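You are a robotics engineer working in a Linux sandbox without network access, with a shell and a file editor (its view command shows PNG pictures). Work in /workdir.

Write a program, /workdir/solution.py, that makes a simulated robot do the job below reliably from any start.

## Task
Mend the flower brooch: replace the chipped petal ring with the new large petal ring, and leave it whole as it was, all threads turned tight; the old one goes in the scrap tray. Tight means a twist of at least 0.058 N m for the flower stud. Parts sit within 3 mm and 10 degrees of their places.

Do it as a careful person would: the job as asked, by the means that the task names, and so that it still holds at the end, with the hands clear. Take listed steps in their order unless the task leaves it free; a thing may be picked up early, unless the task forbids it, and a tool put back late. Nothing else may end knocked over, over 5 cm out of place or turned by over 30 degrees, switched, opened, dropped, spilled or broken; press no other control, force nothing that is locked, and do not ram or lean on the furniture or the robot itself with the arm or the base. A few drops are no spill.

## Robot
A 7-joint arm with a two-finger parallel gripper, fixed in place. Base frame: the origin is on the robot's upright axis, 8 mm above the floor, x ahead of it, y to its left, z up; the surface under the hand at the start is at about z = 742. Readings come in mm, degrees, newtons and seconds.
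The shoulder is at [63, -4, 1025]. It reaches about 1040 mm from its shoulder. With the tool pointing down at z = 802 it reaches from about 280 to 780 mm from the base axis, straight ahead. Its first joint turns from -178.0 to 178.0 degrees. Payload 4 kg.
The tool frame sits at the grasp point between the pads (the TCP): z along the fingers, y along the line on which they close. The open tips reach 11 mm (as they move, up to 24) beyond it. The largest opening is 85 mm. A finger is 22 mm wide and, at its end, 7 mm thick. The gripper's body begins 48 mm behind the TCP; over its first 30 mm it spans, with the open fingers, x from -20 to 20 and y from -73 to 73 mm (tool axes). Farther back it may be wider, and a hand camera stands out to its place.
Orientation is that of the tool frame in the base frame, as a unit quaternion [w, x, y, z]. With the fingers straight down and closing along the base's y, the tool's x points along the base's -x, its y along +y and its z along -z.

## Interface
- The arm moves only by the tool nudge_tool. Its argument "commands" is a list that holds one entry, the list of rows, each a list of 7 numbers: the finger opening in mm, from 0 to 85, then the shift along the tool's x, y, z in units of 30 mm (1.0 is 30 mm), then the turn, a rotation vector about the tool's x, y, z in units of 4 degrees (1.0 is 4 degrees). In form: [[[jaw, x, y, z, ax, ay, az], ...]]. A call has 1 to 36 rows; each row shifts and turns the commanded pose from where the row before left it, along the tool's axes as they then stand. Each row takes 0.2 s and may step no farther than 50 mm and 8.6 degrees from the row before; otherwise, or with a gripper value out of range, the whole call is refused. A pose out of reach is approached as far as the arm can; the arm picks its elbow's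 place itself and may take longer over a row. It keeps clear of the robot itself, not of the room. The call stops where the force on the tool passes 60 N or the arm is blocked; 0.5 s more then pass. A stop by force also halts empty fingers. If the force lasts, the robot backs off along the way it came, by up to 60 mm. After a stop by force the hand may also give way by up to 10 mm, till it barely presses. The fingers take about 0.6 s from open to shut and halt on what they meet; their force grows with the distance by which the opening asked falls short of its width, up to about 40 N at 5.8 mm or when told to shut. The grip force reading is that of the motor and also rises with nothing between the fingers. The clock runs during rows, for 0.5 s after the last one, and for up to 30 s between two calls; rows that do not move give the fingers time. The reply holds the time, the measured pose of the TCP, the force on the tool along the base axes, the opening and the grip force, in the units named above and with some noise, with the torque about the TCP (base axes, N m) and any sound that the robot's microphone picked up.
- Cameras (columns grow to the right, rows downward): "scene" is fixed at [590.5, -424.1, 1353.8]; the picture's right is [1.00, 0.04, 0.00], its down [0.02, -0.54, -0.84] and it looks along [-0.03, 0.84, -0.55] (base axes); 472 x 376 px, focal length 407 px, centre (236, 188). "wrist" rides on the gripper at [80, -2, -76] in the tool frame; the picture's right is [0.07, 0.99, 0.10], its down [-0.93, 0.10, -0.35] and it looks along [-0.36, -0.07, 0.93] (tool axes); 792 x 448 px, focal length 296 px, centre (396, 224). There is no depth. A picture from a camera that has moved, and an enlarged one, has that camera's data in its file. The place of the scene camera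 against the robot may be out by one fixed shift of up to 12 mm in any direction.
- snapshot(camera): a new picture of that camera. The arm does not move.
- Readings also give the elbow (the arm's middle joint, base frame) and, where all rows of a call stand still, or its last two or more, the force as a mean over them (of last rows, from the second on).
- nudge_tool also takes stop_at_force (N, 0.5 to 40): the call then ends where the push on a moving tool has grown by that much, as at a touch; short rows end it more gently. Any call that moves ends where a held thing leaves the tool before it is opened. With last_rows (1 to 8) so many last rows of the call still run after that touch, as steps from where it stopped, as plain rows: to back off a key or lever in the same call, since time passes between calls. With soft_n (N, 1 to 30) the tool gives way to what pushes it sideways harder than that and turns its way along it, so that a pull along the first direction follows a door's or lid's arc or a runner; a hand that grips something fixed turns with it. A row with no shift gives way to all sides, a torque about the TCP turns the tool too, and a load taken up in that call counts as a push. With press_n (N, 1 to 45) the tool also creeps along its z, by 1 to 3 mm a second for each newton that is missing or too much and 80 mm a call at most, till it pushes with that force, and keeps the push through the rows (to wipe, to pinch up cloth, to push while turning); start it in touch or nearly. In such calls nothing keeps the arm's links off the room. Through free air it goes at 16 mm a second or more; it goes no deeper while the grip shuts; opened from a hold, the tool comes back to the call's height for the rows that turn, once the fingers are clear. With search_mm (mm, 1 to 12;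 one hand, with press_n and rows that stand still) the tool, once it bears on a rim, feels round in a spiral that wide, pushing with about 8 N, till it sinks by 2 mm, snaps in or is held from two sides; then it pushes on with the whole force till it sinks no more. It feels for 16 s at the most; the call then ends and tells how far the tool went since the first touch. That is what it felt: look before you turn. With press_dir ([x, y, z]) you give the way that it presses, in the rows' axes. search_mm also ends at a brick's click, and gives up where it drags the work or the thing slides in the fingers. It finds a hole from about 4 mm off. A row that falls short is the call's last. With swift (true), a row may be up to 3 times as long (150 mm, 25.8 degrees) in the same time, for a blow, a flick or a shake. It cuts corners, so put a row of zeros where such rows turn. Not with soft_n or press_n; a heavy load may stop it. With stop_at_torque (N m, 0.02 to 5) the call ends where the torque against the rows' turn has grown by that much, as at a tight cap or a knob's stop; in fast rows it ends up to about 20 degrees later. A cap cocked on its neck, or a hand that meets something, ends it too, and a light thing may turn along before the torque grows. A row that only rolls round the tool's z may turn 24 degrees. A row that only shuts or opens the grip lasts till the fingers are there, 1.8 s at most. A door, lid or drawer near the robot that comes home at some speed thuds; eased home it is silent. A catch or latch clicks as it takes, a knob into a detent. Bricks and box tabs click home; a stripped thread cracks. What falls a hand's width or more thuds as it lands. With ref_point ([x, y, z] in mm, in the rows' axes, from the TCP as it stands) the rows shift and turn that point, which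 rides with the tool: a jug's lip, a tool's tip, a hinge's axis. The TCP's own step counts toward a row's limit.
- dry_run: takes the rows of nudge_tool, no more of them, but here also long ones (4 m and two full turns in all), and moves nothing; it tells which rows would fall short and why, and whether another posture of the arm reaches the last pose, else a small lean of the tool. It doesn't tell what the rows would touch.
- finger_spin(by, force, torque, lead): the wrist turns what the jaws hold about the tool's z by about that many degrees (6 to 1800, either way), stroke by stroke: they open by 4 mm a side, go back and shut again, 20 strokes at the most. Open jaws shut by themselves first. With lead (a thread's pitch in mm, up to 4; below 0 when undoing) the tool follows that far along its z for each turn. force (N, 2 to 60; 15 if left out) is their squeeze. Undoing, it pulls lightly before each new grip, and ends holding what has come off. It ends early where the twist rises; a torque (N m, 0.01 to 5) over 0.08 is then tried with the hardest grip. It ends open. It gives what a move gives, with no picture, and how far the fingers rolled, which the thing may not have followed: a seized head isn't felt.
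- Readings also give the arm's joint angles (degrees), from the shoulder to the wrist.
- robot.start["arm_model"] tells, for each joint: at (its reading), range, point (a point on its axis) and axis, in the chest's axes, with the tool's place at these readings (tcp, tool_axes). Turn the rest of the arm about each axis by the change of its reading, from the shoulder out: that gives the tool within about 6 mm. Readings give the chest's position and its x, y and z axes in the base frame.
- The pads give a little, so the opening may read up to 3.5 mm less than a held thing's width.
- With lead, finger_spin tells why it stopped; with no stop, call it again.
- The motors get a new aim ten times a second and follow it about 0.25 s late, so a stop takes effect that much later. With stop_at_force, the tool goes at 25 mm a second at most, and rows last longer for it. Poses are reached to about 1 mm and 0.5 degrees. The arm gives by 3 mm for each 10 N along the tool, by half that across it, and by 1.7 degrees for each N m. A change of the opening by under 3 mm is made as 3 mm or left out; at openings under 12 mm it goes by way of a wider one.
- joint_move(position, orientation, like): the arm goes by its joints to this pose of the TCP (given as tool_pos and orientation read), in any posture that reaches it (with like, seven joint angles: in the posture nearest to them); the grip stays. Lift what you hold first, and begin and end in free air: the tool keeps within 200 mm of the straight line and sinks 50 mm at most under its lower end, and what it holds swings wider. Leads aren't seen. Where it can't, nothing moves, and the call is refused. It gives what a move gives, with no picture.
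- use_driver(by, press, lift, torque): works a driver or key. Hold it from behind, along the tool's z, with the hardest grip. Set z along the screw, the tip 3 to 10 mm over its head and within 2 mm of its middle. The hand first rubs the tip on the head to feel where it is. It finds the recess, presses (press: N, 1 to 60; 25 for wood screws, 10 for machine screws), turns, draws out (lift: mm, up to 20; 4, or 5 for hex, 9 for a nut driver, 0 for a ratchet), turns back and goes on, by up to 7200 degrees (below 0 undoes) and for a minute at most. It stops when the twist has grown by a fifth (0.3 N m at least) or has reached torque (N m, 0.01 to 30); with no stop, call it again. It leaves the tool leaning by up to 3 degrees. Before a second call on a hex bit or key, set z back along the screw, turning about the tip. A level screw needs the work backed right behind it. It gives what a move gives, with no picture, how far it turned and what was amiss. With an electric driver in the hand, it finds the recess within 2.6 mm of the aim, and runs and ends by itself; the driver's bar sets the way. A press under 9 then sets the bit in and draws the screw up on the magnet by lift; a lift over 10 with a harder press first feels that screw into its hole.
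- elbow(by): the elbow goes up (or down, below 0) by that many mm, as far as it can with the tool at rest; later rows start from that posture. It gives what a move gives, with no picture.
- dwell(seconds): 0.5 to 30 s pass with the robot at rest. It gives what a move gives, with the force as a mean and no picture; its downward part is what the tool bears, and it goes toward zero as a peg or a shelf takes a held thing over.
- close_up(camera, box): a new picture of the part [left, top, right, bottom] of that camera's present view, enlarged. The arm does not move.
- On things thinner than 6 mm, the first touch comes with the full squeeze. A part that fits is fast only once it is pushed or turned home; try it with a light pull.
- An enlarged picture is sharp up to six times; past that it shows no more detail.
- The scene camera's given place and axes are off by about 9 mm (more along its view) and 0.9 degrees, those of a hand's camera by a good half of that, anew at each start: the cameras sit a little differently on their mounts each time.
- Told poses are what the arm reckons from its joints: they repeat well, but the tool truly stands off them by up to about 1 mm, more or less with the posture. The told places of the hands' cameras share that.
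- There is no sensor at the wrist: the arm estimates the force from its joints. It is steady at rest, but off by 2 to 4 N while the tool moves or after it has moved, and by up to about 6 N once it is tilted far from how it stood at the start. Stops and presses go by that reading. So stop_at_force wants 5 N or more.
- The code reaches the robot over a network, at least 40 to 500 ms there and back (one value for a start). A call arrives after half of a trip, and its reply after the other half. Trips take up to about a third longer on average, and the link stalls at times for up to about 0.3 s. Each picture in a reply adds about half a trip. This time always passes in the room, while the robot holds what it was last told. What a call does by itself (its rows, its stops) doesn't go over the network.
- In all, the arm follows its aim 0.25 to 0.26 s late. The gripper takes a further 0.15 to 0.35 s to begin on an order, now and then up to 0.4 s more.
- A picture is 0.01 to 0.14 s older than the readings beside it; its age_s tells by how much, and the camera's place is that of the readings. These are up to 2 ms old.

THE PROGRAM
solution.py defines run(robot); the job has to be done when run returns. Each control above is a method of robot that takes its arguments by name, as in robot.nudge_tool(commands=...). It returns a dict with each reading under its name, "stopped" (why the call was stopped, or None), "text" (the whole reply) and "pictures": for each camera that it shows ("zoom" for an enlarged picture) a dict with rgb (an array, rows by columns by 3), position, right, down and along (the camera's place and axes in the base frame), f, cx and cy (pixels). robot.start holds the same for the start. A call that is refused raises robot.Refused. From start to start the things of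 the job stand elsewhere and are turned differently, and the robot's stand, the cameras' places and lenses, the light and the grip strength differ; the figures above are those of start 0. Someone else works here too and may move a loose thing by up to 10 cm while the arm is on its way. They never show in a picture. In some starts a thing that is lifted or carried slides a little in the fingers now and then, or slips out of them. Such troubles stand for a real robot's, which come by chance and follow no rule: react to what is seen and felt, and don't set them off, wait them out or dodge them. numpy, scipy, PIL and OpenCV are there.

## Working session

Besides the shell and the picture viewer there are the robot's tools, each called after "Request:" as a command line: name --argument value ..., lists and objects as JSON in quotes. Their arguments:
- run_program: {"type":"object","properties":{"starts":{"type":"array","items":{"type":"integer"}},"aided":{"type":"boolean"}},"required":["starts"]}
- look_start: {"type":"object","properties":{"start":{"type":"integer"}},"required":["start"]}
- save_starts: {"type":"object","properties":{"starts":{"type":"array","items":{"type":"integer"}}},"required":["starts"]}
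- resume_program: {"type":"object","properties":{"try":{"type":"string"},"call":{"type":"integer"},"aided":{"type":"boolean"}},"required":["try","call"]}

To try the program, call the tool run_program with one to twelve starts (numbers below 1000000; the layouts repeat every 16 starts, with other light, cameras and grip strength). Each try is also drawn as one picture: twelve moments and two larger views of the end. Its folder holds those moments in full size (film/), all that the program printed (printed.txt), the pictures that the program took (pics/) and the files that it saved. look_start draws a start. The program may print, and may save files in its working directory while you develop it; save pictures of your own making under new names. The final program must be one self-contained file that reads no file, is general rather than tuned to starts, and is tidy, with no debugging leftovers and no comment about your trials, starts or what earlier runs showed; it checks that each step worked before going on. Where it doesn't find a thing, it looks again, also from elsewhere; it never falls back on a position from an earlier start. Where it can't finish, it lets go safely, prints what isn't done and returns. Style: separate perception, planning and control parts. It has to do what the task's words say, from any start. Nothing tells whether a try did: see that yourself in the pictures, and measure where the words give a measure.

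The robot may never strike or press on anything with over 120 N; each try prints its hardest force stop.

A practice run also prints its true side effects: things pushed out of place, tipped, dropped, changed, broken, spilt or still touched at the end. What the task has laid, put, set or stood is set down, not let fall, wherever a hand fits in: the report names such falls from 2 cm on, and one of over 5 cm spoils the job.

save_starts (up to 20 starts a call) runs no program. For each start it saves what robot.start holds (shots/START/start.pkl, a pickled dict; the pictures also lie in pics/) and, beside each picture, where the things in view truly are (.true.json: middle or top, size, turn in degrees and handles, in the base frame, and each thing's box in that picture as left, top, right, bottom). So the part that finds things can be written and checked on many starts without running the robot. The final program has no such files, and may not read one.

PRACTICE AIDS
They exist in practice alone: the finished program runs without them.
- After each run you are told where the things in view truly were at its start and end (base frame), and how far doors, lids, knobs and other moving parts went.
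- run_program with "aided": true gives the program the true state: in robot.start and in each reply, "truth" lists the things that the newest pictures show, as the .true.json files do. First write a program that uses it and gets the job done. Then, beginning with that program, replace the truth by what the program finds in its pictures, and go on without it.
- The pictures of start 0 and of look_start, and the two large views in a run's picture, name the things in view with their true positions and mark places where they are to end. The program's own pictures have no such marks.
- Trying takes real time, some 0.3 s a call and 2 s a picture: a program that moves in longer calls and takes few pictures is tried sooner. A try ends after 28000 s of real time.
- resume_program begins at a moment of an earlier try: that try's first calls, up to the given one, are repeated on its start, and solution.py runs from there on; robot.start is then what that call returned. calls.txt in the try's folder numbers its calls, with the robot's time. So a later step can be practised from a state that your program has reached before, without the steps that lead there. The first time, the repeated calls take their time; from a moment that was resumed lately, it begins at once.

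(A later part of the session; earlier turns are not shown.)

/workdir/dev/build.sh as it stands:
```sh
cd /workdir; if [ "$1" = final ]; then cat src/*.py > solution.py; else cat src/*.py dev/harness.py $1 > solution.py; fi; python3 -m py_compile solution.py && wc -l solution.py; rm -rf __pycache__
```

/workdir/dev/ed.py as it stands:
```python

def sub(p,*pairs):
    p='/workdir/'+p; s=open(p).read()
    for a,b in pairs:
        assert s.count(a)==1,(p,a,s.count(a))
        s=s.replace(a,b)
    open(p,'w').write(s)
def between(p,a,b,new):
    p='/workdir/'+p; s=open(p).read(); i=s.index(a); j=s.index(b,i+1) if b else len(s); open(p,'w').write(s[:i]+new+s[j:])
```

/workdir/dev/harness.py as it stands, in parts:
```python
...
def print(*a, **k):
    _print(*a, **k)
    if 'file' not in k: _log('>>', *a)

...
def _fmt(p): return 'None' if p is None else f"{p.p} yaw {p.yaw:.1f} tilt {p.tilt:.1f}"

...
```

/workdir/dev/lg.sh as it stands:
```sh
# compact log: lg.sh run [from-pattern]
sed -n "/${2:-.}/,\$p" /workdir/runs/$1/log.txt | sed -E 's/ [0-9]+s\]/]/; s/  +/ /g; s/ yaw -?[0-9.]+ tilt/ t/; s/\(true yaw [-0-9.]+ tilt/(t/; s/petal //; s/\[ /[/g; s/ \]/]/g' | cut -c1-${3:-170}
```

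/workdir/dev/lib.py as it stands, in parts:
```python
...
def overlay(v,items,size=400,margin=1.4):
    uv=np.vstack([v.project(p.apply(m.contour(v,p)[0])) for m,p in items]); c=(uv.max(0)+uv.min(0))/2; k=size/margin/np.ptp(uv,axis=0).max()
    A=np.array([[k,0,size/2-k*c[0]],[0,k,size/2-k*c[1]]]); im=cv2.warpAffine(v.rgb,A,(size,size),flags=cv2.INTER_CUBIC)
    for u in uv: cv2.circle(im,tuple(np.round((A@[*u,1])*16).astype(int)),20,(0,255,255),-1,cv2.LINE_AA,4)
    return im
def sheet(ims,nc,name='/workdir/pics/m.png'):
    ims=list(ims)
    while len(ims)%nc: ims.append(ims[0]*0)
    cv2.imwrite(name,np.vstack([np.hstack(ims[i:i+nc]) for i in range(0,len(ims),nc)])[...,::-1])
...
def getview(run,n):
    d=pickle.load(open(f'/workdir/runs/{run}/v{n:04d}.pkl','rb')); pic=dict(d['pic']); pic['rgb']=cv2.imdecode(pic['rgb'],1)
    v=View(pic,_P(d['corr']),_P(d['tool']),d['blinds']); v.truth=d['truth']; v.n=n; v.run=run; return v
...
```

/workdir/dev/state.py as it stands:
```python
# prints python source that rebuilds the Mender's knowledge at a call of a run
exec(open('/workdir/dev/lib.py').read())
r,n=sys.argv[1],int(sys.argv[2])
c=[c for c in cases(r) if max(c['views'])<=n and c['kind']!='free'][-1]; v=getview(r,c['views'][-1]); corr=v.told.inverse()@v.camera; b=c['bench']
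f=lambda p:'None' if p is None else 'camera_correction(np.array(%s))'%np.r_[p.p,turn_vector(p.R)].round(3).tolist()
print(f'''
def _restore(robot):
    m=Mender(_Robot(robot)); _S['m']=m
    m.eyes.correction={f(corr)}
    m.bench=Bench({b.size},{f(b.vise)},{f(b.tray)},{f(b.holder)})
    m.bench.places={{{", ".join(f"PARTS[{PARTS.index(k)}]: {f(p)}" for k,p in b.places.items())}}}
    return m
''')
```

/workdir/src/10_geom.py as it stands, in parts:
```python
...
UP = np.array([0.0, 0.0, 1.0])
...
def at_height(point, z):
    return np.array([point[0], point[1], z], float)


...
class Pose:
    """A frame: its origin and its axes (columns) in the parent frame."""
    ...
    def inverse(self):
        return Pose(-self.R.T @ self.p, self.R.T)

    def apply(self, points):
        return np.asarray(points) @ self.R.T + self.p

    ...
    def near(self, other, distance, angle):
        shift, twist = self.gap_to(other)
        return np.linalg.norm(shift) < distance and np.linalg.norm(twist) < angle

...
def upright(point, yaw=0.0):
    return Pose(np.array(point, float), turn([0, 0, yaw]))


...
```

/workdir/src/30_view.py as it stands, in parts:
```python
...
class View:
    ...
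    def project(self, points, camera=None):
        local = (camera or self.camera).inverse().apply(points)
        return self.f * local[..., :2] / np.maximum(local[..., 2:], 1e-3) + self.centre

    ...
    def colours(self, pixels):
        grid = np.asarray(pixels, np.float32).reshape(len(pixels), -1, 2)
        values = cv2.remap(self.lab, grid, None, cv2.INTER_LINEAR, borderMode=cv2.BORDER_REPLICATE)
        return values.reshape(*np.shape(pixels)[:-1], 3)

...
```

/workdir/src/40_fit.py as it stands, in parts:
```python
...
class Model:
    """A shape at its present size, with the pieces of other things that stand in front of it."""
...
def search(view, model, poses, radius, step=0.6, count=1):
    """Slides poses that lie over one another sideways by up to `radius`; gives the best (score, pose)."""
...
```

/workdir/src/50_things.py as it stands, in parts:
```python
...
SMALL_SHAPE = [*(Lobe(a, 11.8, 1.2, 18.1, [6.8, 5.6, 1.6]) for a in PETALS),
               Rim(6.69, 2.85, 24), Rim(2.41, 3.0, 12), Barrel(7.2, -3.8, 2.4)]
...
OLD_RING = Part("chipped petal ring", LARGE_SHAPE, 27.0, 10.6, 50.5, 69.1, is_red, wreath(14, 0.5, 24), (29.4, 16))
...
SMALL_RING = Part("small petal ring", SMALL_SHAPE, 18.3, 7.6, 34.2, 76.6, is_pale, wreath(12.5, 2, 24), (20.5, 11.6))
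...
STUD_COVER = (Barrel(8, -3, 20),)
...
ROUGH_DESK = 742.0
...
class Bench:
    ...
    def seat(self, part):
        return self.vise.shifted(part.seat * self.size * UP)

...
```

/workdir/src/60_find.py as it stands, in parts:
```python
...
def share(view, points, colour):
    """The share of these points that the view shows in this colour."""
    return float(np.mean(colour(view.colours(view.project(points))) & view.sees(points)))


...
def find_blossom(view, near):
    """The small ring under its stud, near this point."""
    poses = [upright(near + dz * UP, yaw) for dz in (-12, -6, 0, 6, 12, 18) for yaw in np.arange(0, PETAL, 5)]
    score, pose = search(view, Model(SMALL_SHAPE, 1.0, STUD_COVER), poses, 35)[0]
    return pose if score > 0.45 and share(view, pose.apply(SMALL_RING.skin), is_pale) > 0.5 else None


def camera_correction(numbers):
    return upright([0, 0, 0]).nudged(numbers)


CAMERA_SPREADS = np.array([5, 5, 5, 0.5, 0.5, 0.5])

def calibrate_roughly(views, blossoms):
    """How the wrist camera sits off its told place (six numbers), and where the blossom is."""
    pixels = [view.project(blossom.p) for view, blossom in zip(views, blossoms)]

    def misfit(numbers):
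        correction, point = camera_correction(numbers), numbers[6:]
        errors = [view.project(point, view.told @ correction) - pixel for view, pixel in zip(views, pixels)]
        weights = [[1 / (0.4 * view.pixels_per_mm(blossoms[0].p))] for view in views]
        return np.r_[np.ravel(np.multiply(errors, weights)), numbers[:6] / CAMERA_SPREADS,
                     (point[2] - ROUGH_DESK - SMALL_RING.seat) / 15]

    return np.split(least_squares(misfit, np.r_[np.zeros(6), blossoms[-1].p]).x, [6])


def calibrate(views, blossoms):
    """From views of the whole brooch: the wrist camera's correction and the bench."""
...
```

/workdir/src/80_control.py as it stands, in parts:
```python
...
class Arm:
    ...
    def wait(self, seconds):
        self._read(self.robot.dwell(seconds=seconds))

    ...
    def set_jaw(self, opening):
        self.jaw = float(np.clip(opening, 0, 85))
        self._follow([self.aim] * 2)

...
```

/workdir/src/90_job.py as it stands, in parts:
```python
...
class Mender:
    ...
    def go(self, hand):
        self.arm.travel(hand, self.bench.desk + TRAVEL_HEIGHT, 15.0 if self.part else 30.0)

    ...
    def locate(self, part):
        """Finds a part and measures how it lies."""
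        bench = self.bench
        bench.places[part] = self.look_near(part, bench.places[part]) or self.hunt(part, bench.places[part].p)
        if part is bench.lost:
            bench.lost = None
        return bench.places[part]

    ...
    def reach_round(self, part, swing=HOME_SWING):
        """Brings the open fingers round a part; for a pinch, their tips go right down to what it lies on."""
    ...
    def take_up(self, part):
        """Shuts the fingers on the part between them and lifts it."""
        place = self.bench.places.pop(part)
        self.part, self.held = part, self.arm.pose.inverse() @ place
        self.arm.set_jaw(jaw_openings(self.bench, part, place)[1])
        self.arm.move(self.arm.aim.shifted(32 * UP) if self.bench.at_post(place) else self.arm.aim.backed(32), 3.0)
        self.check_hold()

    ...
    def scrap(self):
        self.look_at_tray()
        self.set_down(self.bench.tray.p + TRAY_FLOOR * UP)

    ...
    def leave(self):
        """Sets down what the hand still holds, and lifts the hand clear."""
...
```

Request:
run_program --starts '[200,201,202,203,204,205,206,207]' --aided true

```text
start 200: the program ran to its end; ended at 1071 s after 449 calls; force stops 0; side effects: none; picture: runs/045_start200/film.png
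truly, at the start (base frame, mm): brooch vise middle [445.0, 297.0, 787.0], turned -12.0 degrees; large petal ring middle [648.0, 165.0, 748.0], turned -80.0 degrees; small petal ring middle [445.0, 297.0, 820.0], turned -12.0 degrees; flower stud middle [445.0, 297.0, 832.0], turned -12.0 degrees; chipped petal ring middle [445.0, 297.0, 812.0], turned -12.0 degrees; brooch scrap top [349.0, 428.0, 747.0], turned -17.0 degrees; scrap tray middle [349.0, 428.0, 753.0], turned -17.0 degrees
truly, at the end (base frame, mm): brooch vise middle [445.0, 297.0, 787.0], turned -12.0 degrees; large petal ring middle [445.0, 297.0, 812.0], turned -102.0 degrees; small petal ring middle [367.0, 411.0, 751.0], turned -155.0 degrees; flower stud middle [539.0, 212.0, 751.0], turned 9.0 degrees; chipped petal ring middle [343.0, 445.0, 752.0], turned 109.0 degrees; brooch scrap top [349.0, 440.0, 747.0], turned -12.0 degrees; scrap tray middle [349.0, 440.0, 753.0], turned -12.0 degrees; petal holder middle [655.0, 262.0, 751.0], turned -47.0 degrees
truly, parts that move: label printer power button slides from 0 (shut) to 2 (open) mm: -0 at the start, -0 to -0 on the way, -0 at the end; label printer print button slides from 0 (shut) to 2 (open) mm: -0 at the start, -0 to -0 on the way, -0 at the end; label printer lid turns from 0 (shut) to 100 (open) degrees: -0 at the start, -0 to -0 on the way, -0 at the end; code scanner power button slides from 0 (shut) to 2 (open) mm: -0 at the start, -0 to -0 on the way, -0 at the end
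Trying again: drop small.
Trying again: a part slipped from the fingers.
Trying again: a part slipped from the fingers.
Trying again: drop small.
Trying again: drop new.
Trying again: something is in the way at the small petal ring.
Trying again: something is in the way at the small petal ring.
Trying again: something is in the way at the small petal ring.
Trying again: the small petal ring is not in the fingers.
Trying again: something is in the way at the small petal ring.
Trying again: something is in the way at the small petal ring.
Trying again: something is in the way at the small petal ring.
Stopped, as something is in the way at the small petal ring. Not done: the small ring is not in its seat; the stud is not screwed tight.

start 201: the program ran to its end; ended at 149 s after 77 calls; force stops 0; side effects: none; picture: runs/045_start201/film.png
truly, at the start (base frame, mm): brooch vise middle [488.0, 478.0, 787.0], turned -31.0 degrees; large petal ring middle [594.0, 212.0, 750.0], turned 142.0 degrees; small petal ring middle [488.0, 478.0, 819.0], turned -31.0 degrees; flower stud middle [488.0, 478.0, 830.0], turned -31.0 degrees; chipped petal ring middle [488.0, 478.0, 811.0], turned -31.0 degrees; brooch scrap top [343.0, 570.0, 748.0], turned -33.0 degrees; scrap tray middle [343.0, 570.0, 755.0], turned -33.0 degrees
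truly, at the end (base frame, mm): brooch vise middle [488.0, 478.0, 787.0], turned -31.0 degrees; large petal ring middle [594.0, 212.0, 750.0], turned 142.0 degrees; small petal ring middle [488.0, 478.0, 819.0], turned -31.0 degrees; flower stud middle [488.0, 478.0, 830.0], turned -31.0 degrees; chipped petal ring middle [488.0, 478.0, 811.0], turned -31.0 degrees; brooch scrap top [343.0, 570.0, 748.0], turned -33.0 degrees
truly, parts that move: label printer print button slides from 0 (shut) to 2 (open) mm: -0 at the start, -0 to -0 on the way, -0 at the end; label printer power button slides from 0 (shut) to 2 (open) mm: -0 at the start, -0 to -0 on the way, -0 at the end; label printer lid turns from 0 (shut) to 100 (open) degrees: -0 at the start, -0 to -0 on the way, -0 at the end
Looking again: no brooch is to be seen here.
Looking again: no brooch is to be seen here.
Looking again: no brooch is to be seen here.
Looking again: no brooch is to be seen here.
Looking again: no brooch is to be seen here.
Looking again: no brooch is to be seen here.
Looking again: no brooch is to be seen here.
Stopped, as the brooch was not found. Not done: the brooch is as it was.

start 202: the program ran to its end; ended at 4310 s after 1057 calls; force stops 0; side effects: none; picture: runs/045_start202/film.png
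truly, at the start (base frame, mm): brooch vise middle [557.0, 324.0, 797.0], turned -4.0 degrees; large petal ring middle [649.0, 152.0, 769.0], turned -137.0 degrees; small petal ring middle [557.0, 324.0, 830.0], turned -4.0 degrees; flower stud middle [557.0, 324.0, 842.0], turned -164.0 degrees; chipped petal ring middle [557.0, 324.0, 822.0], turned -4.0 degrees; brooch scrap top [387.0, 395.0, 757.0], turned -82.0 degrees; scrap tray middle [387.0, 395.0, 764.0], turned -82.0 degrees; order slip middle [236.0, 777.0, 754.0], turned -51.0 degrees
truly, at the end (base frame, mm): brooch vise middle [557.0, 324.0, 797.0], turned -4.0 degrees; large petal ring middle [557.0, 324.0, 822.0], turned 131.0 degrees; small petal ring middle [557.0, 323.0, 830.0], turned -4.0 degrees; chipped petal ring middle [388.0, 397.0, 763.0], turned 78.0 degrees; brooch scrap top [387.0, 395.0, 757.0], turned -82.0 degrees; petal holder middle [624.0, 167.0, 762.0], turned -61.0 degrees; leaflet middle [898.0, 416.0, 948.0], turned -51.0 degrees
truly, parts that move: label printer print button slides from 0 (shut) to 2 (open) mm: -0 at the start, -0 to -0 on the way, -0 at the end; label printer power button slides from 0 (shut) to 2 (open) mm: -0 at the start, -0 to -0 on the way, -0 at the end; label printer lid turns from 0 (shut) to 100 (open) degrees: -0 at the start, -0 to -0 on the way, -0 at the end; code scanner power button slides from 0 (shut) to 2 (open) mm: -0 at the start, -0 to -0 on the way, -0 at the end; seal embosser handle turns from 0 (shut) to 18 (open) degrees: -0 at the start, -0 to -0 on the way, -0 at the end
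Trying again: drop new.
Trying again: drop flower.
Trying again: drop flower.
Trying again: the flower stud was not found.
Trying again: the flower stud was not found.
Trying again: the flower stud was not found.
Trying again: the flower stud was not found.
Trying again: the flower stud was not found.
Trying again: the flower stud was not found.
Trying again: the flower stud was not found.
Trying again: the flower stud was not found.
Trying again: the flower stud was not found.
Stopped, as the flower stud was not found. Not done: the stud is not screwed tight.

start 203: the program ran to its end; ended at 820 s after 276 calls; force stops 0; side effects: none; picture: runs/045_start203/film.png
truly, at the start (base frame, mm): brooch vise middle [552.0, 254.0, 793.0], turned 1.0 degrees; large petal ring middle [738.0, 128.0, 765.0], turned 56.0 degrees; small petal ring middle [552.0, 254.0, 827.0], turned 1.0 degrees; flower stud middle [552.0, 254.0, 840.0], turned 112.0 degrees; chipped petal ring middle [552.0, 254.0, 819.0], turned 1.0 degrees; brooch scrap top [419.0, 399.0, 753.0], turned -41.0 degrees
truly, at the end (base frame, mm): brooch vise middle [552.0, 254.0, 793.0], turned 1.0 degrees; large petal ring middle [552.0, 254.0, 819.0], turned 91.0 degrees; small petal ring middle [552.0, 254.0, 827.0], turned 1.0 degrees; flower stud middle [552.0, 254.0, 839.0], turned 50.0 degrees; chipped petal ring middle [418.0, 400.0, 758.0], turned -33.0 degrees; brooch scrap top [419.0, 399.0, 753.0], turned -41.0 degrees; scrap tray middle [419.0, 399.0, 759.0], turned -41.0 degrees; petal holder middle [766.0, 157.0, 757.0], turned -78.0 degrees; leaflet middle [942.0, 439.0, 943.0], turned -46.0 degrees; label printer print button middle [808.0, 579.0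, 836.0], slid to -0.0 (shut 0.0, open 2.0)
truly, parts that move: label printer print button slides from 0 (shut) to 2 (open) mm: -0 at the start, -0 to -0 on the way, -0 at the end; label printer power button slides from 0 (shut) to 2 (open) mm: -0 at the start, -0 to -0 on the way, -0 at the end; label printer lid turns from 0 (shut) to 100 (open) degrees: -0 at the start, -0 to -0 on the way, -0 at the end
The brooch is mended and the chipped ring is in the scrap tray.

start 204: the program ran to its end; ended at 949 s after 313 calls; force stops 0; side effects: none; picture: runs/045_start204/film.png
truly, at the start (base frame, mm): brooch vise middle [497.0, 170.0, 794.0], turned -92.0 degrees; large petal ring middle [603.0, 78.0, 767.0], turned 32.0 degrees; small petal ring middle [497.0, 170.0, 827.0], turned -92.0 degrees; flower stud middle [497.0, 170.0, 840.0], turned 85.0 degrees; chipped petal ring middle [497.0, 170.0, 820.0], turned -92.0 degrees; brooch scrap top [346.0, 380.0, 755.0], turned -29.0 degrees; scrap tray middle [346.0, 380.0, 762.0], turned -29.0 degrees
truly, at the end (base frame, mm): brooch vise middle [497.0, 170.0, 794.0], turned -92.0 degrees; large petal ring middle [496.0, 170.0, 820.0], turned 43.0 degrees; small petal ring middle [497.0, 170.0, 827.0], turned -93.0 degrees; flower stud middle [497.0, 170.0, 839.0], turned 86.0 degrees; chipped petal ring middle [347.0, 381.0, 760.0], turned 83.0 degrees; brooch scrap top [346.0, 380.0, 755.0], turned -29.0 degrees; petal holder middle [651.0, 74.0, 759.0], turned -51.0 degrees; scrap tray middle [346.0, 380.0, 762.0], turned -29.0 degrees; leaflet middle [885.0, 339.0, 945.0], turned -50.0 degrees
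truly, parts that move: label printer print button slides from 0 (shut) to 2 (open) mm: -0 at the start, -0 to -0 on the way, -0 at the end; label printer power button slides from 0 (shut) to 2 (open) mm: -0 at the start, -0 to -0 on the way, -0 at the end; code scanner power button slides from 0 (shut) to 2 (open) mm: -0 at the start, -0 to -0 on the way, -0 at the end; label printer lid turns from 0 (shut) to 100 (open) degrees: -0 at the start, -0 to -0 on the way, -0 at the end
Trying again: drop flower.
Trying again: drop small.
The brooch is mended and the chipped ring is in the scrap tray.

start 205: the program ran to its end; ended at 799 s after 295 calls; force stops 0; side effects: none; picture: runs/045_start205/film.png
truly, at the start (base frame, mm): brooch vise middle [612.0, 333.0, 798.0], turned -18.0 degrees; large petal ring middle [676.0, 132.0, 769.0], turned -8.0 degrees; small petal ring middle [612.0, 333.0, 831.0], turned -18.0 degrees; flower stud middle [612.0, 333.0, 844.0], turned -18.0 degrees; chipped petal ring middle [612.0, 333.0, 824.0], turned -18.0 degrees; brooch scrap top [437.0, 470.0, 757.0], turned -26.0 degrees; petal holder middle [703.0, 181.0, 762.0], turned -74.0 degrees
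truly, at the end (base frame, mm): brooch vise middle [611.0, 333.0, 798.0], turned -18.0 degrees; large petal ring middle [612.0, 333.0, 824.0], turned 26.0 degrees; small petal ring middle [612.0, 334.0, 831.0], turned -19.0 degrees; flower stud middle [611.0, 333.0, 844.0], turned -77.0 degrees; chipped petal ring middle [438.0, 469.0, 763.0], turned 98.0 degrees; brooch scrap top [437.0, 470.0, 757.0], turned -26.0 degrees; petal holder middle [703.0, 181.0, 762.0], turned -74.0 degrees; scrap tray middle [437.0, 470.0, 764.0], turned -26.0 degrees; label printer print button middle [843.0, 562.0, 841.0], slid to -0.0 (shut 0.0, open 2.0); leaflet middle [960.0, 406.0, 948.0], turned -52.0 degrees; label printer power button middle [801.0, 616.0, 841.0], slid to -0.0 (shut 0.0, open 2.0); label printer middle [837.0, 600.0, 796.0], turned -52.0 degrees; label printer lid middle [881.0, 634.0, 851.0], turned to -0.0 degrees (shut 0.0, open 100.0)
truly, parts that move: label printer print button slides from 0 (shut) to 2 (open) mm: -0 at the start, -0 to -0 on the way, -0 at the end; label printer power button slides from 0 (shut) to 2 (open) mm: -0 at the start, -0 to -0 on the way, -0 at the end; label printer lid turns from 0 (shut) to 100 (open) degrees: -0 at the start, -0 to -0 on the way, -0 at the end; seal embosser handle turns from 0 (shut) to 18 (open) degrees: -0 at the start, -0 to -0 on the way, -0 at the end
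Trying again: drop small.
The brooch is mended and the chipped ring is in the scrap tray.

start 206: the program ran to its end; ended at 850 s after 319 calls; force stops 0; side effects: none; picture: runs/045_start206/film.png
truly, at the start (base frame, mm): brooch vise middle [558.0, 407.0, 791.0], turned -89.0 degrees; large petal ring middle [593.0, 219.0, 763.0], turned -155.0 degrees; small petal ring middle [558.0, 407.0, 824.0], turned -89.0 degrees; flower stud middle [558.0, 407.0, 837.0], turned 159.0 degrees; chipped petal ring middle [558.0, 407.0, 817.0], turned -89.0 degrees; brooch scrap top [346.0, 539.0, 751.0], turned -24.0 degrees; petal holder middle [593.0, 184.0, 755.0], turned -12.0 degrees
truly, at the end (base frame, mm): brooch vise middle [558.0, 407.0, 791.0], turned -89.0 degrees; large petal ring middle [559.0, 407.0, 816.0], turned 1.0 degrees; small petal ring middle [558.0, 407.0, 824.0], turned -89.0 degrees; flower stud middle [558.0, 407.0, 836.0], turned -133.0 degrees; chipped petal ring middle [345.0, 540.0, 756.0], turned -102.0 degrees; brooch scrap top [346.0, 539.0, 751.0], turned -24.0 degrees; petal holder middle [593.0, 184.0, 755.0], turned -12.0 degrees; label printer print button middle [752.0, 647.0, 835.0], slid to -0.0 (shut 0.0, open 2.0); scrap tray middle [346.0, 539.0, 758.0], turned -24.0 degrees; label printer power button middle [706.0, 697.0, 835.0], slid to -0.0 (shut 0.0, open 2.0); leaflet middle [892.0, 511.0, 942.0], turned -51.0 degrees; label printer middle [743.0, 684.0, 790.0], turned -48.0 degrees; label printer lid middle [784.0, 721.0, 845.0], turned to -0.0 degrees (shut 0.0, open 100.0); label roll middle [783.0, 720.0, 792.0], turned -138.0 degrees; tape roll middle [888.0, 578.0, 1230.0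], turned -48.0 degrees
truly, parts that move: label printer print button slides from 0 (shut) to 2 (open) mm: -0 at the start, -0 to -0 on the way, -0 at the end; label printer power button slides from 0 (shut) to 2 (open) mm: -0 at the start, -0 to -0 on the way, -0 at the end; label printer lid turns from 0 (shut) to 100 (open) degrees: -0 at the start, -0 to -0 on the way, -0 at the end; code scanner power button slides from 0 (shut) to 2 (open) mm: -0 at the start, -0 to -0 on the way, -0 at the end; seal embosser handle turns from 0 (shut) to 18 (open) degrees: -0 at the start, -0 to -0 on the way, -0 at the end
Trying again: drop small.
Trying again: drop small.
The brooch is mended and the chipped ring is in the scrap tray.

start 207: the program ran to its end; ended at 869 s after 317 calls; force stops 0; side effects: none; picture: runs/045_start207/film.png
truly, at the start (base frame, mm): brooch vise middle [492.0, 514.0, 796.0], turned -35.0 degrees; large petal ring middle [580.0, 375.0, 767.0], turned -68.0 degrees; small petal ring middle [492.0, 514.0, 829.0], turned -35.0 degrees; flower stud middle [492.0, 514.0, 842.0], turned -35.0 degrees; chipped petal ring middle [492.0, 514.0, 822.0], turned -35.0 degrees; brooch scrap top [334.0, 609.0, 755.0], turned -27.0 degrees
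truly, at the end (base frame, mm): brooch vise middle [492.0, 514.0, 796.0], turned -35.0 degrees; large petal ring middle [492.0, 514.0, 822.0], turned -35.0 degrees; small petal ring middle [492.0, 514.0, 829.0], turned -35.0 degrees; flower stud middle [492.0, 514.0, 842.0], turned -67.0 degrees; chipped petal ring middle [335.0, 610.0, 760.0], turned 52.0 degrees; brooch scrap top [334.0, 609.0, 755.0], turned -27.0 degrees; scrap tray middle [334.0, 609.0, 762.0], turned -27.0 degrees; petal holder middle [585.0, 355.0, 759.0], turned -34.0 degrees; label printer print button middle [674.0, 813.0, 838.0], slid to -0.0 (shut 0.0, open 2.0); leaflet middle [828.0, 682.0, 945.0], turned -38.0 degrees; label printer power button middle [621.0, 855.0, 839.0], slid to -0.0 (shut 0.0, open 2.0); label printer middle [659.0, 848.0, 793.0], turned -38.0 degrees
truly, parts that move: label printer print button slides from 0 (shut) to 2 (open) mm: -0 at the start, -0 to -0 on the way, -0 at the end; label printer power button slides from 0 (shut) to 2 (open) mm: -0 at the start, -0 to -0 on the way, -0 at the end; label printer lid turns from 0 (shut) to 100 (open) degrees: -0 at the start, -0 to -0 on the way, -0 at the end; code scanner power button slides from 0 (shut) to 2 (open) mm: -0 at the start, -0 to -0 on the way, -0 at the end; seal embosser handle turns from 0 (shut) to 18 (open) degrees: -0 at the start, -0 to -0 on the way, -0 at the end
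Trying again: drop new.
The brooch is mended and the chipped ring is in the scrap tray.
```

```bash
cd /workdir && cat > dev/t33.py <<'E'
exec(open('/workdir/dev/lib.py').read())
run='045_start201'; ims=[]; t=np.array([488,478,819.])
for f in sorted(glob.glob(f'runs/{run}/v*.pkl'))[:22]:
    v=getview(run,int(f[-8:-4]))
    if v.f<500: continue
    poses=[upright(t+dz*UP,yaw) for dz in (-12,-6,0,6,12,18) for yaw in np.arange(0,45,5)]
    m=Model(SMALL_SHAPE,1.0,STUD_COVER); s,p=search(v,m,poses,35)[0]; lab=v.colours(v.project(p.apply(SMALL_RING.skin)))
    print(v.n,'score %.2f pale %.2f'%(s,share(v,p.apply(SMALL_RING.skin),is_pale)),p.p-t,np.median(lab,0))
    ims.append(overlay(v,[(m,p)],200,2.2))
sheet(ims[:10],5)
E
python3 dev/t33.py
```

```text
8 score 0.82 pale 1.00 [ -8.4  -4.2 -12. ] [84.45 -7.35  6.81]
10 score 0.84 pale 0.79 [ 10.2  -2.4 -12. ] [85.51 -7.48  6.68]
12 score 0.74 pale 0.79 [  3.  -6. -12.] [81.94 -7.4   6.81]
19 score 0.82 pale 1.00 [ -8.4  -4.2 -12. ] [89.3  -7.56  7.  ]
21 score 0.85 pale 0.83 [  9.6  -3.6 -12. ] [87.34 -7.63  6.72]
23 score 0.74 pale 0.75 [  3.  -6. -12.] [87.24 -7.77  7.11]
28 score 0.81 pale 1.00 [ -7.8  -4.2 -12. ] [90.48 -7.77  7.05]
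30 score 0.84 pale 0.79 [  9.6  -3.  -12. ] [87.29 -7.64  6.96]
32 score 0.75 pale 0.75 [  4.2  -6.  -12. ] [81.9  -7.47  7.03]
39 score 0.82 pale 1.00 [ -8.4  -4.2 -12. ] [84.39 -7.32  6.7 ]
41 score 0.84 pale 0.83 [  9.6  -3.6 -12. ] [89.18 -7.75  6.84]
43 score 0.74 pale 0.79 [  3.6  -5.4 -12. ] [79.91 -7.26  6.82]
48 score 0.80 pale 1.00 [ -8.4  -4.2 -12. ] [95.08 -7.92  7.42]
50 score 0.84 pale 0.83 [  9.6  -3.6 -12. ] [86.07 -7.45  6.66]
```

View /workdir/pics/m.png

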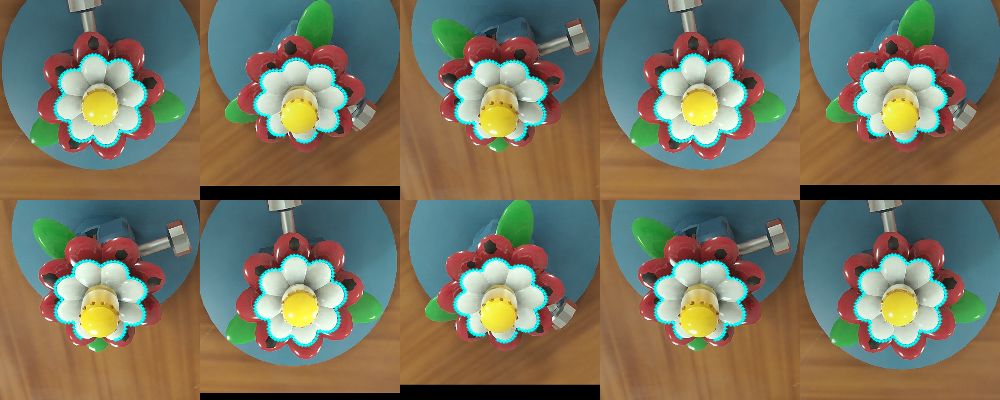

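```bash
cd /workdir && cat > dev/t34.py <<'E'
exec(open('/workdir/dev/lib.py').read())
run='045_start201'; middle=np.array([488,478,818.6]); views=[]; bl=[]
for n in (8,10,12):
    v=getview(run,n); views.append(v); m=Model(SMALL_SHAPE,1.0,STUD_COVER)
    print(n,'middle',middle,'corr',(v.told.inverse()@v.camera).p,'dist',np.linalg.norm(v.camera.p-middle),[(dz,round(search(v,m,[upright(middle+dz*UP,y) for y in np.arange(0,45,5)],35)[0][0],2)) for dz in range(-36,13,6)])
    bl.append(find_blossom(v,middle))
    if bl[-1]: nums,middle=calibrate_roughly(views,bl); print(nums)
E
python3 dev/t34.py; grep -h "cal \[" runs/*/log.txt | sed -E 's/.*cal \[ *//; s/\].*size/ /; s/\[.*//' | awk '{printf "%.0f %.0f %.0f\n",$1,$2,$3}' | sort -u | sort -k3 -n | tr '\n' ';'
```

```text
8 middle [488.  478.  818.6] corr [0. 0. 0.] dist 261.0183710009699 [(-36, 0.78), (-30, 0.82), (-24, 0.82), (-18, 0.82), (-12, 0.8), (-6, 0.76), (0, 0.7), (6, 0.56), (12, 0.45)]
[-0.  0.  0.  0. -0. -0.]
10 middle [481.28 475.58 818.6 ] corr [0. 0. 0.] dist 201.87683184163498 [(-36, 0.64), (-30, 0.77), (-24, 0.82), (-18, 0.84), (-12, 0.85), (-6, 0.8), (0, 0.69), (6, 0.49), (12, 0.44)]
[ 2.31 -2.35 -0.33  0.09  0.09  0.01]
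12 middle [486.28 477.03 826.4 ] corr [ 2.21 -2.24 -0.31] dist 151.4873887362089 [(-36, 0.68), (-30, 0.78), (-24, 0.79), (-18, 0.74), (-12, 0.57), (-6, 0.35), (0, 0.36), (6, 0.36), (12, 0.51)]
-0 -5 -10;1 -1 -10;1 -4 -10;-0 1 -9;-4 4 -8;-6 2 -6;0 -3 -6;-1 -4 -4;-0 -2 -3;-7 -3 -3;-2 6 -2;-7 -3 -2;0 -3 -2;1 -3 -2;2 -1 -2;5 2 -2;-0 -1 -1;-1 -1 -1;-1 -2 -1;-3 -2 -1;-4 -2 -1;-5 0 -1;0 -1 -1;2 -4 -1;3 -5 -1;5 -1 -1;-1 -1 -0;-3 -2 -0;-4 -1 -0;-2 3 1;1 6 1;2 5 1;4 -4 1;-0 -6 2;-1 -2 2;-1 -6 2;-2 0 2;-3 -2 2;-5 3 2;0 0 2;1 -1 2;2 -4 2;2 -5 2;2 -6 2;2 -4 3;2 -5 3;-0 -5 4;-1 -1 4;-1 -2 4;-2 -3 4;2 -4 4;-0 3 5;1 0 7;1 1 7;4 -3 7;4 -4 7;-1 1 11;-1 1 12;2 -6 12;
```

```bash
cd /workdir && python3 - <<'E'
exec(open('dev/ed.py').read())
sub('src/60_find.py',
('for dz in (-12, -6, 0, 6, 12, 18) for yaw','for dz in range(-30, 37, 6) for yaw'),
('CAMERA_SPREADS = np.array([5, 5, 5, 0.5, 0.5, 0.5])','CAMERA_SPREADS = np.array([5, 5, 9, 0.5, 0.5, 0.5])'))
between('src/60_find.py','    pixels = [view.project(blossom.p) for view','    return np.split(least_squares','''    seen = np.array([view.camera.inverse().apply(blossom.p) for view, blossom in zip(views, blossoms)])

    def misfit(numbers):
        correction, point = camera_correction(numbers), numbers[6:]
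        expected = np.array([(view.told @ correction).inverse().apply(point) for view in views])
        farther = expected[:, 2:] / seen[:, 2:]
        return np.r_[np.ravel(expected / farther - seen) / 0.4, np.ravel(farther - 1) / 0.06,
                     numbers[:6] / CAMERA_SPREADS, (point[2] - ROUGH_DESK - SMALL_RING.seat) / 12]

''')
E
cat > dev/t35.py <<'E'
exec(open('/workdir/dev/lib.py').read())
for run in sys.argv[1:]:
    vs=[v for v in (getview(run,int(f[-8:-4])) for f in sorted(glob.glob(f'runs/{run}/v*.pkl'))[:11]) if v.f>500][:3 if '201' in run else 8]
    T=vs[-1].truth; t=np.array(T['small petal ring']['centre']); middle=at_height(t,818.6); views=[]; bl=[]; corr=upright([0,0,0]); zs=[]; t0=time.time()
    for v in vs:
        v.camera=v.told@corr; views.append(v); bl.append(find_blossom(v,middle)); dz=bl[-1].p[2]-middle[2]; nums,middle=calibrate_roughly(views,bl); corr=camera_correction(nums); zs.append('%d/%d'%(round(dz),round(middle[2]-t[2])))
    out=''
    if len(vs)==8: c,b=calibrate(views,bl); out=c.p,round(b.size,3),b.seat(SMALL_RING).p-t
    print(run[9:],*zs,*out,round(time.time()-t0))
E
python3 dev/t35.py $(ls runs | grep -E "^04[35]") $(grep -lE "cal \[ *[-0-9.]+ +[-0-9.]+ +-?1[0-9]\." runs/03*/log.txt runs/02*/log.txt | cut -d/ -f2 | sort -t_ -k2 -u)
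```

```text
1004 6/-6 6/-3 0/-1 0/0 0/0 0/0 0/0 0/0 [-3.34 -1.9   1.59] 0.999 [-0.26  0.51  0.19] 8
1008 -6/-1 0/1 0/4 -6/-2 -6/-1 0/-1 0/-1 36/0 [-0.38 -4.89  4.04] 0.982 [-0.03  0.35  0.1 ] 8
1010 -12/-14 0/-11 -6/-8 -6/-1 -6/-1 -6/-1 -6/-1 -6/-1 [-0.19  0.91 -9.11] 0.972 [ 0.21 -0.31 -0.33] 8
1011 0/-9 0/-8 0/-3 -6/-1 -6/-1 -6/-1 -6/-1 -6/-1 [ 4.85 -1.05 -0.77] 0.976 [-0.42  0.26 -0.42] 8
1013 0/-11 6/-10 0/-7 0/-1 0/-1 0/-1 0/-1 0/-1 [1.37 5.46 1.13] 0.995 [-0.44  0.97 -0.6 ] 8
1015 6/-5 0/-5 0/-10 6/0 0/0 0/0 6/0 6/0 [-4.15  4.13 -8.42] 1.035 [ 0.45 -0.09  0.5 ] 8Traceback (most recent call last):
  File "/workdir/dev/t35.py", line 6, in <module>
    v.camera=v.told@corr; views.append(v); bl.append(find_blossom(v,middle)); dz=bl[-1].p[2]-middle[2]; nums,middle=calibrate_roughly(views,bl); corr=camera_correction(nums); zs.append('%d/%d'%(round(dz),round(middle[2]-t[2])))
                                                                                 ^^^^^^^^
AttributeError: 'NoneType' object has no attribute 'p'
```

```bash
cd /workdir && grep -A3 "DROPPED flower" runs/045_start202/log.txt | cut -c1-150; grep -E "spot flower" runs/045_start202/log.txt | sed -E 's/.*TRUE//' | uniq -c | head; sh dev/lg.sh 045_start200 . 140 | grep -E "DROP|Trying|feel .* calls [2-9]|meas small \[[0-9]+, |box scrap" | sed -n '2,34p' | sed -E 's/ yaw -?[0-9.]+ \(/(/'
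```

```text
[243 555s] DROPPED flower stud [ -6.7  49.5 140.7]
[243 555s] >> Trying again: drop flower.
[243 555s] RECOVER
[246 559s]   spot flower 246 45 ['0.63 [556.7 334.3 761.5] 0', '0.60 [542.3 329.5 761.5] 0'] TRUE [581.0, 489.0, 760.0] yaw -64.0 tilt 87
--
[290 703s] DROPPED flower stud [ 23.4 168.3 139.5]
[290 703s] >> Trying again: drop flower.
[290 703s] RECOVER
[293 710s]   spot flower 293 45 [] TRUE [695.0, 570.0, 760.0] yaw -71.0 tilt 87
      2  [581.0, 489.0, 760.0] yaw -64.0 tilt 87
     54  [695.0, 570.0, 760.0] yaw -71.0 tilt 87
[87] meas small [84, 87] [444.3 297. 820.2] t 0.4 [0.89, 0.89] ERR [-0.7 -0. 0.2](t 0)
[99] DROPPED small ring [40.1 124.8 140.1]
[99] >> Trying again: drop small.
[112] meas small [105, 112] [589.7 441.4 745.8] t 178.8 [0.84, 0.96] ERR [144.7 144.4 -117.2](t 0)
[114] meas small [112, 114] [589.6 441.3 747.] t 177.2 [0.96, 0.97] ERR [144.6 144.3 -116.](t 0)
[117] meas small [114, 117] [590. 441.8 747.4] t 179.4 [0.96, 0.93] ERR [145. 144.8 -115.6](t 0)
[134] box scrap tray 134 [347.5 427.3 743.5] t 0.0 ERR [-1.5 -0.7 -9.5](t 0)
[149] meas small [146, 149] [589.7 441.9 747.6] t 179.0 [0.95, 0.92] ERR [144.7 144.9 -115.4](t 0)
[161] >> Trying again: a part slipped from the fingers.
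[168] meas small [165, 168] [591. 445.2 747.6] t 179.5 [0.95, 0.92] ERR [-1. -0.8 0.6](t 180)
[174] meas small [171, 174] [590.6 445.1 747.6] t 179.1 [0.95, 0.92] ERR [-1.4 -0.9 0.6](t 180)
[189] >> Trying again: a part slipped from the fingers.
[202] meas small [195, 202] [560.1 410. 745.9] t 178.6 [0.86, 0.97] ERR [-4.9 -1. -4.1](t 176)
[204] meas small [202, 204] [560.1 409.9 747.2] t 174.0 [0.96, 0.96] ERR [-4.9 -1.1 -2.8](t 176)
[207] meas small [204, 207] None None TRUE [561.0, 339.0, 747.0] t 180
[218] meas small [214, 218] [559. 337.8 746.3] t 179.5 [0.9, 0.96] ERR [-2. -1.2 -0.7](t 180)
[220] meas small [218, 220] [559. 337.7 749.7] t 175.2 [0.96, 0.96] ERR [-2. -1.3 2.7](t 180)
[223] meas small [220, 223] [559.7 338.3 747.5] t 179.8 [0.96, 0.93] ERR [-1.3 -0.7 0.5](t 180)
[229] meas small [226, 229] [559.8 338.3 747.3] t 179.5 [0.96, 0.93] ERR [-1.2 -0.7 0.3](t 180)
[247] DROPPED small ring [0.3 26.9 140.3]
[247] >> Trying again: drop small.
[260] meas small [252, 260] [359.5 398.9 755.9] t 21.2 [0.91, 0.95] ERR [-2.5 -1.1 3.9](t 20)
[262] meas small [260, 262] [360.5 399. 756.] t 23.3 [0.94, 0.94] ERR [-1.5 -1. 4.](t 20)
[265] meas small [262, 265] [360.7 399.7 752.3] t 20.3 [0.94, 0.87] ERR [-1.3 -0.3 0.3](t 20)
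[293] DROPPED new ring [1.3 0.8 140.8]
[293] >> Trying again: drop new.
[336] meas small [333, 336] [360.7 399.6 752.] t 20.1 [0.94, 0.88] ERR [-1.3 -0.4 0.](t 20)
[345] feel 0 -> 10.2 calls 2 F [1.7, 0.1, -0.8]
[345] >> Trying again: something is in the way at the small ring.
[352] meas small [349, 352] [360.9 400.1 752.5] t 19.7 [0.93, 0.92] ERR [-1.1 -0.9 0.5](t 20)
[358] feel 0 -> 11.3 calls 2 F [1.3, 0.9, -0.8]
[358] >> Trying again: something is in the way at the small ring.
[365] meas small [362, 365] [360.9 400. 753.3] t 21.7 [0.93, 0.8] ERR [-1.1 -1. 1.3](t 20)
```

```bash
cd /workdir && python3 - <<'E'
exec(open('dev/ed.py').read())
sub('src/60_find.py',
('''    poses = [upright(near + dz * UP, yaw) for dz in range(-30, 37, 6) for yaw''','''    rises = np.linspace(-0.14, 0.14, 11) * (view.camera.p[2] - near[2])
    poses = [upright(near + dz * UP, yaw) for dz in rises for yaw'''))
E
python3 dev/t35.py $(ls runs | grep -E "^04[35]") $(grep -lE "cal \[ *[-0-9.]+ +[-0-9.]+ +-?1[0-9]\." runs/03*/log.txt runs/02*/log.txt | cut -d/ -f2 | sort -t_ -k2 -u)
```

```text
1004 0/-8 5/-5 0/-1 -4/-1 -4/0 -4/0 0/0 0/0 [-3.34 -1.9   1.59] 0.999 [-0.25  0.51  0.19] 8
1008 0/1 0/2 -4/4 -7/-1 -4/0 -4/0 0/0 0/0 [-0.38 -4.89  4.04] 0.982 [-0.03  0.35  0.1 ] 8
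1010 -7/-13 0/-10 -8/-7 -4/-1 -8/-1 -8/-1 -4/-1 -4/-1 [-0.19  0.91 -9.11] 0.972 [ 0.21 -0.31 -0.33] 8
1011 0/-9 0/-8 0/-3 -7/-1 -7/-1 -4/-1 -4/-1 -4/-1 [ 4.85 -1.05 -0.77] 0.976 [-0.42  0.26 -0.42] 7
1013 0/-11 5/-11 0/-7 -4/0 0/0 0/0 0/0 0/0 [1.37 5.46 1.13] 0.995 [-0.44  0.97 -0.6 ] 7
1015 0/-7 5/-6 -4/-9 7/1 4/1 0/1 4/1 4/1 [-4.15  4.13 -8.42] 1.035 [ 0.45 -0.09  0.5 ] 7
200 0/-1 5/4 0/5 0/-1 0/0 0/0 0/0 -4/0 [-0.2  -6.43  1.81] 1.002 [-1.24  0.07  0.23] 7
201 -29/-9 -6/-5 -8/-4 2
202 14/-7 5/-1 -4/1 0/0 -4/-1 -4/-1 4/-1 -4/-1 [ 3.92 -4.47  1.12] 0.998 [ 0.09 -0.38 -0.24] 7
203 15/-4 5/1 0/3 -4/-1 -3/-1 -4/-1 -4/-1 -4/-1 [-1.03 -6.25  1.92] 1.018 [ 0.21 -0.29 -0.44] 8
204 0/-8 5/-4 0/-2 -4/1 0/0 0/0 0/0 0/0 [-3.33 -1.81 -1.43] 0.995 [-0.34  0.03  0.54] 8
205 22/-5 5/-2 -4/-2 0/-1 4/1 -4/1 0/1 0/1 [ 0.74 -2.73 -2.21] 1.024 [-0.29 -0.12  0.96] 8
206 0/-5 5/-2 4/1 -4/0 -4/0 -4/0 0/0 0/0 [ 1.28 -1.09  2.07] 1.003 [-0.05  0.44  0.46] 7
207 0/-10 5/-4 0/-5 0/-1 0/0 0/0 0/0 4/0 [-0.36 -5.02 -9.66] 1.02 [-0.29 -0.11  0.06] 8
8 14/3 0/1 0/4 0/0 0/-1 0/-1 0/-1 -4/-1 [-1.22  1.12 11.79] 1.003 [-0.01  0.49 -0.8 ] 8
```

```bash
cd /workdir && sh dev/lg.sh 045_start203 "TAKE_UP chipped" 110 | head -7; n=$(grep -A6 "TAKE_UP chipped" runs/045_start203/log.txt | grep SET_DOWN | sed -E 's/\[([0-9]+).*/\1/'); echo $n; python3 dev/state.py 045_start203 $n > dev/r203.py; cat >> dev/r203.py <<'E'

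REGRASP = False
def run(robot):
    m=_restore(robot); b=m.bench; a=m.arm; b.thread='loose'; b.places.pop(OLD_RING,None); a.jaw=OLD_RING.width*b.size-4
    m.go(Pose(b.tray.p+100*UP,a.aim.R)); a.set_jaw(70); a.wait(2); b.places[OLD_RING]=upright(b.tray.p+9*UP)
    print(_fmt(m.locate(OLD_RING)))
    if REGRASP: m.reach_round(OLD_RING); m.take_up(OLD_RING); m.scrap()
    m.leave()
E
sh dev/build.sh dev/r203.py
```

```text
[114] TAKE_UP chipped ring
[117] meas chipped [117] [551.1 253.7 852.3] t 3.9 [0.83] HELD [-0.8 0.8 15.6] tilt 4.0 w 51.2 ERR [0.1 -0.3 0
[120] box scrap tray 120 [419. 400. 748.6] t 0.0 ERR [0. 1. -10.4] yaw -0.4 (t 0)
[120] SET_DOWN [419. 400. 752.6]
[123] meas chipped [123] [419.1 399.3 786.8] t 3.9 [0.83] HELD [-0.6 0.7 15.6] tilt 3.9 w 51.2 ERR [0.1 0.3 -0
[126] feel 6 -> -0.0 calls 1 F [0.7, 0.3, 0.2]
[129] meas chipped [129] [417.9 399.9 758.2] t 0.2 [0.89] ERR [-0.1 -0.1 0.2] yaw 0.5 (t 0)
120
1844 solution.py
```

Request:
resume_program --try "045_start203" --call 120 --aided true

```text
start 203: the program ran to its end; ended at 430 s after 13 calls; force stops 0; side effects: none; picture: runs/046_start203/film.png
truly, at the start (base frame, mm): brooch vise middle [552.0, 254.0, 793.0], turned 1.0 degrees; large petal ring middle [738.0, 128.0, 765.0], turned 56.0 degrees; small petal ring middle [552.0, 254.0, 827.0], turned 1.0 degrees; flower stud middle [552.0, 254.0, 840.0], turned 112.0 degrees; chipped petal ring middle [552.0, 254.0, 819.0], turned 1.0 degrees; brooch scrap top [419.0, 399.0, 753.0], turned -41.0 degrees
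truly, at the end (base frame, mm): brooch vise middle [552.0, 254.0, 793.0], turned 1.0 degrees; large petal ring middle [738.0, 128.0, 765.0], turned 56.0 degrees; small petal ring middle [555.0, 383.0, 753.0], turned -13.0 degrees; flower stud middle [643.0, 161.0, 757.0], turned -122.0 degrees; chipped petal ring middle [382.0, 386.0, 769.0], turned -139.0 degrees; brooch scrap top [419.0, 399.0, 753.0], turned -41.0 degrees; scrap tray middle [419.0, 399.0, 759.0], turned -41.0 degrees
truly, parts that move: label printer print button slides from 0 (shut) to 2 (open) mm: -0 at the start, -0 to -0 on the way, -0 at the end; label printer power button slides from 0 (shut) to 2 (open) mm: -0 at the start, -0 to -0 on the way, -0 at the end; label printer lid turns from 0 (shut) to 100 (open) degrees: -0 at the start, -0 to -0 on the way, -0 at the end
[382.5 385.6 769.1] yaw -6.9 tilt 154.3
```

```bash
cd /workdir && sed -i 's/^REGRASP = False/REGRASP = True/' dev/r203.py && sh dev/build.sh dev/r203.py
```

```text
1844 solution.py
```

Request:
resume_program --try "045_start203" --call 120 --aided true

```text
start 203: the program crashed; ended at 446 s after 21 calls; force stops 0; side effects: brooch scrap is still touched; picture: runs/047_start203/film.png
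truly, at the start (base frame, mm): brooch vise middle [552.0, 254.0, 793.0], turned 1.0 degrees; large petal ring middle [738.0, 128.0, 765.0], turned 56.0 degrees; small petal ring middle [552.0, 254.0, 827.0], turned 1.0 degrees; flower stud middle [552.0, 254.0, 840.0], turned 112.0 degrees; chipped petal ring middle [552.0, 254.0, 819.0], turned 1.0 degrees; brooch scrap top [419.0, 399.0, 753.0], turned -41.0 degrees
truly, at the end (base frame, mm): brooch vise middle [552.0, 254.0, 793.0], turned 1.0 degrees; large petal ring middle [738.0, 128.0, 765.0], turned 56.0 degrees; small petal ring middle [555.0, 383.0, 753.0], turned -13.0 degrees; flower stud middle [643.0, 161.0, 757.0], turned -122.0 degrees; chipped petal ring middle [385.0, 385.0, 769.0], turned -141.0 degrees; brooch scrap top [420.0, 399.0, 753.0], turned -41.0 degrees; scrap tray middle [420.0, 399.0, 759.0], turned -41.0 degrees; order slip middle [257.0, 748.0, 749.0], turned -45.0 degrees; hang tag middle [360.0, 822.0, 749.0], turned -40.0 degrees
truly, parts that move: label printer power button slides from 0 (shut) to 2 (open) mm: -0 at the start, -0 to -0 on the way, -0 at the end; label printer print button slides from 0 (shut) to 2 (open) mm: -0 at the start, -0 to -0 on the way, -0 at the end
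[384.3 385.4 768.9] yaw -8.1 tilt 154.8
Traceback (most recent call last):
  File "solution.py", line 1843, in run
    if REGRASP: m.reach_round(OLD_RING); m.take_up(OLD_RING); m.scrap()
                ~~~~~~~~~~~~~^^^^^^^^^^
  File "solution.py", line 1508, in reach_round
    raise Setback(f"something is in the way at the {part.name}")
<run_path>.Setback: something is in the way at the chipped petal ring
```

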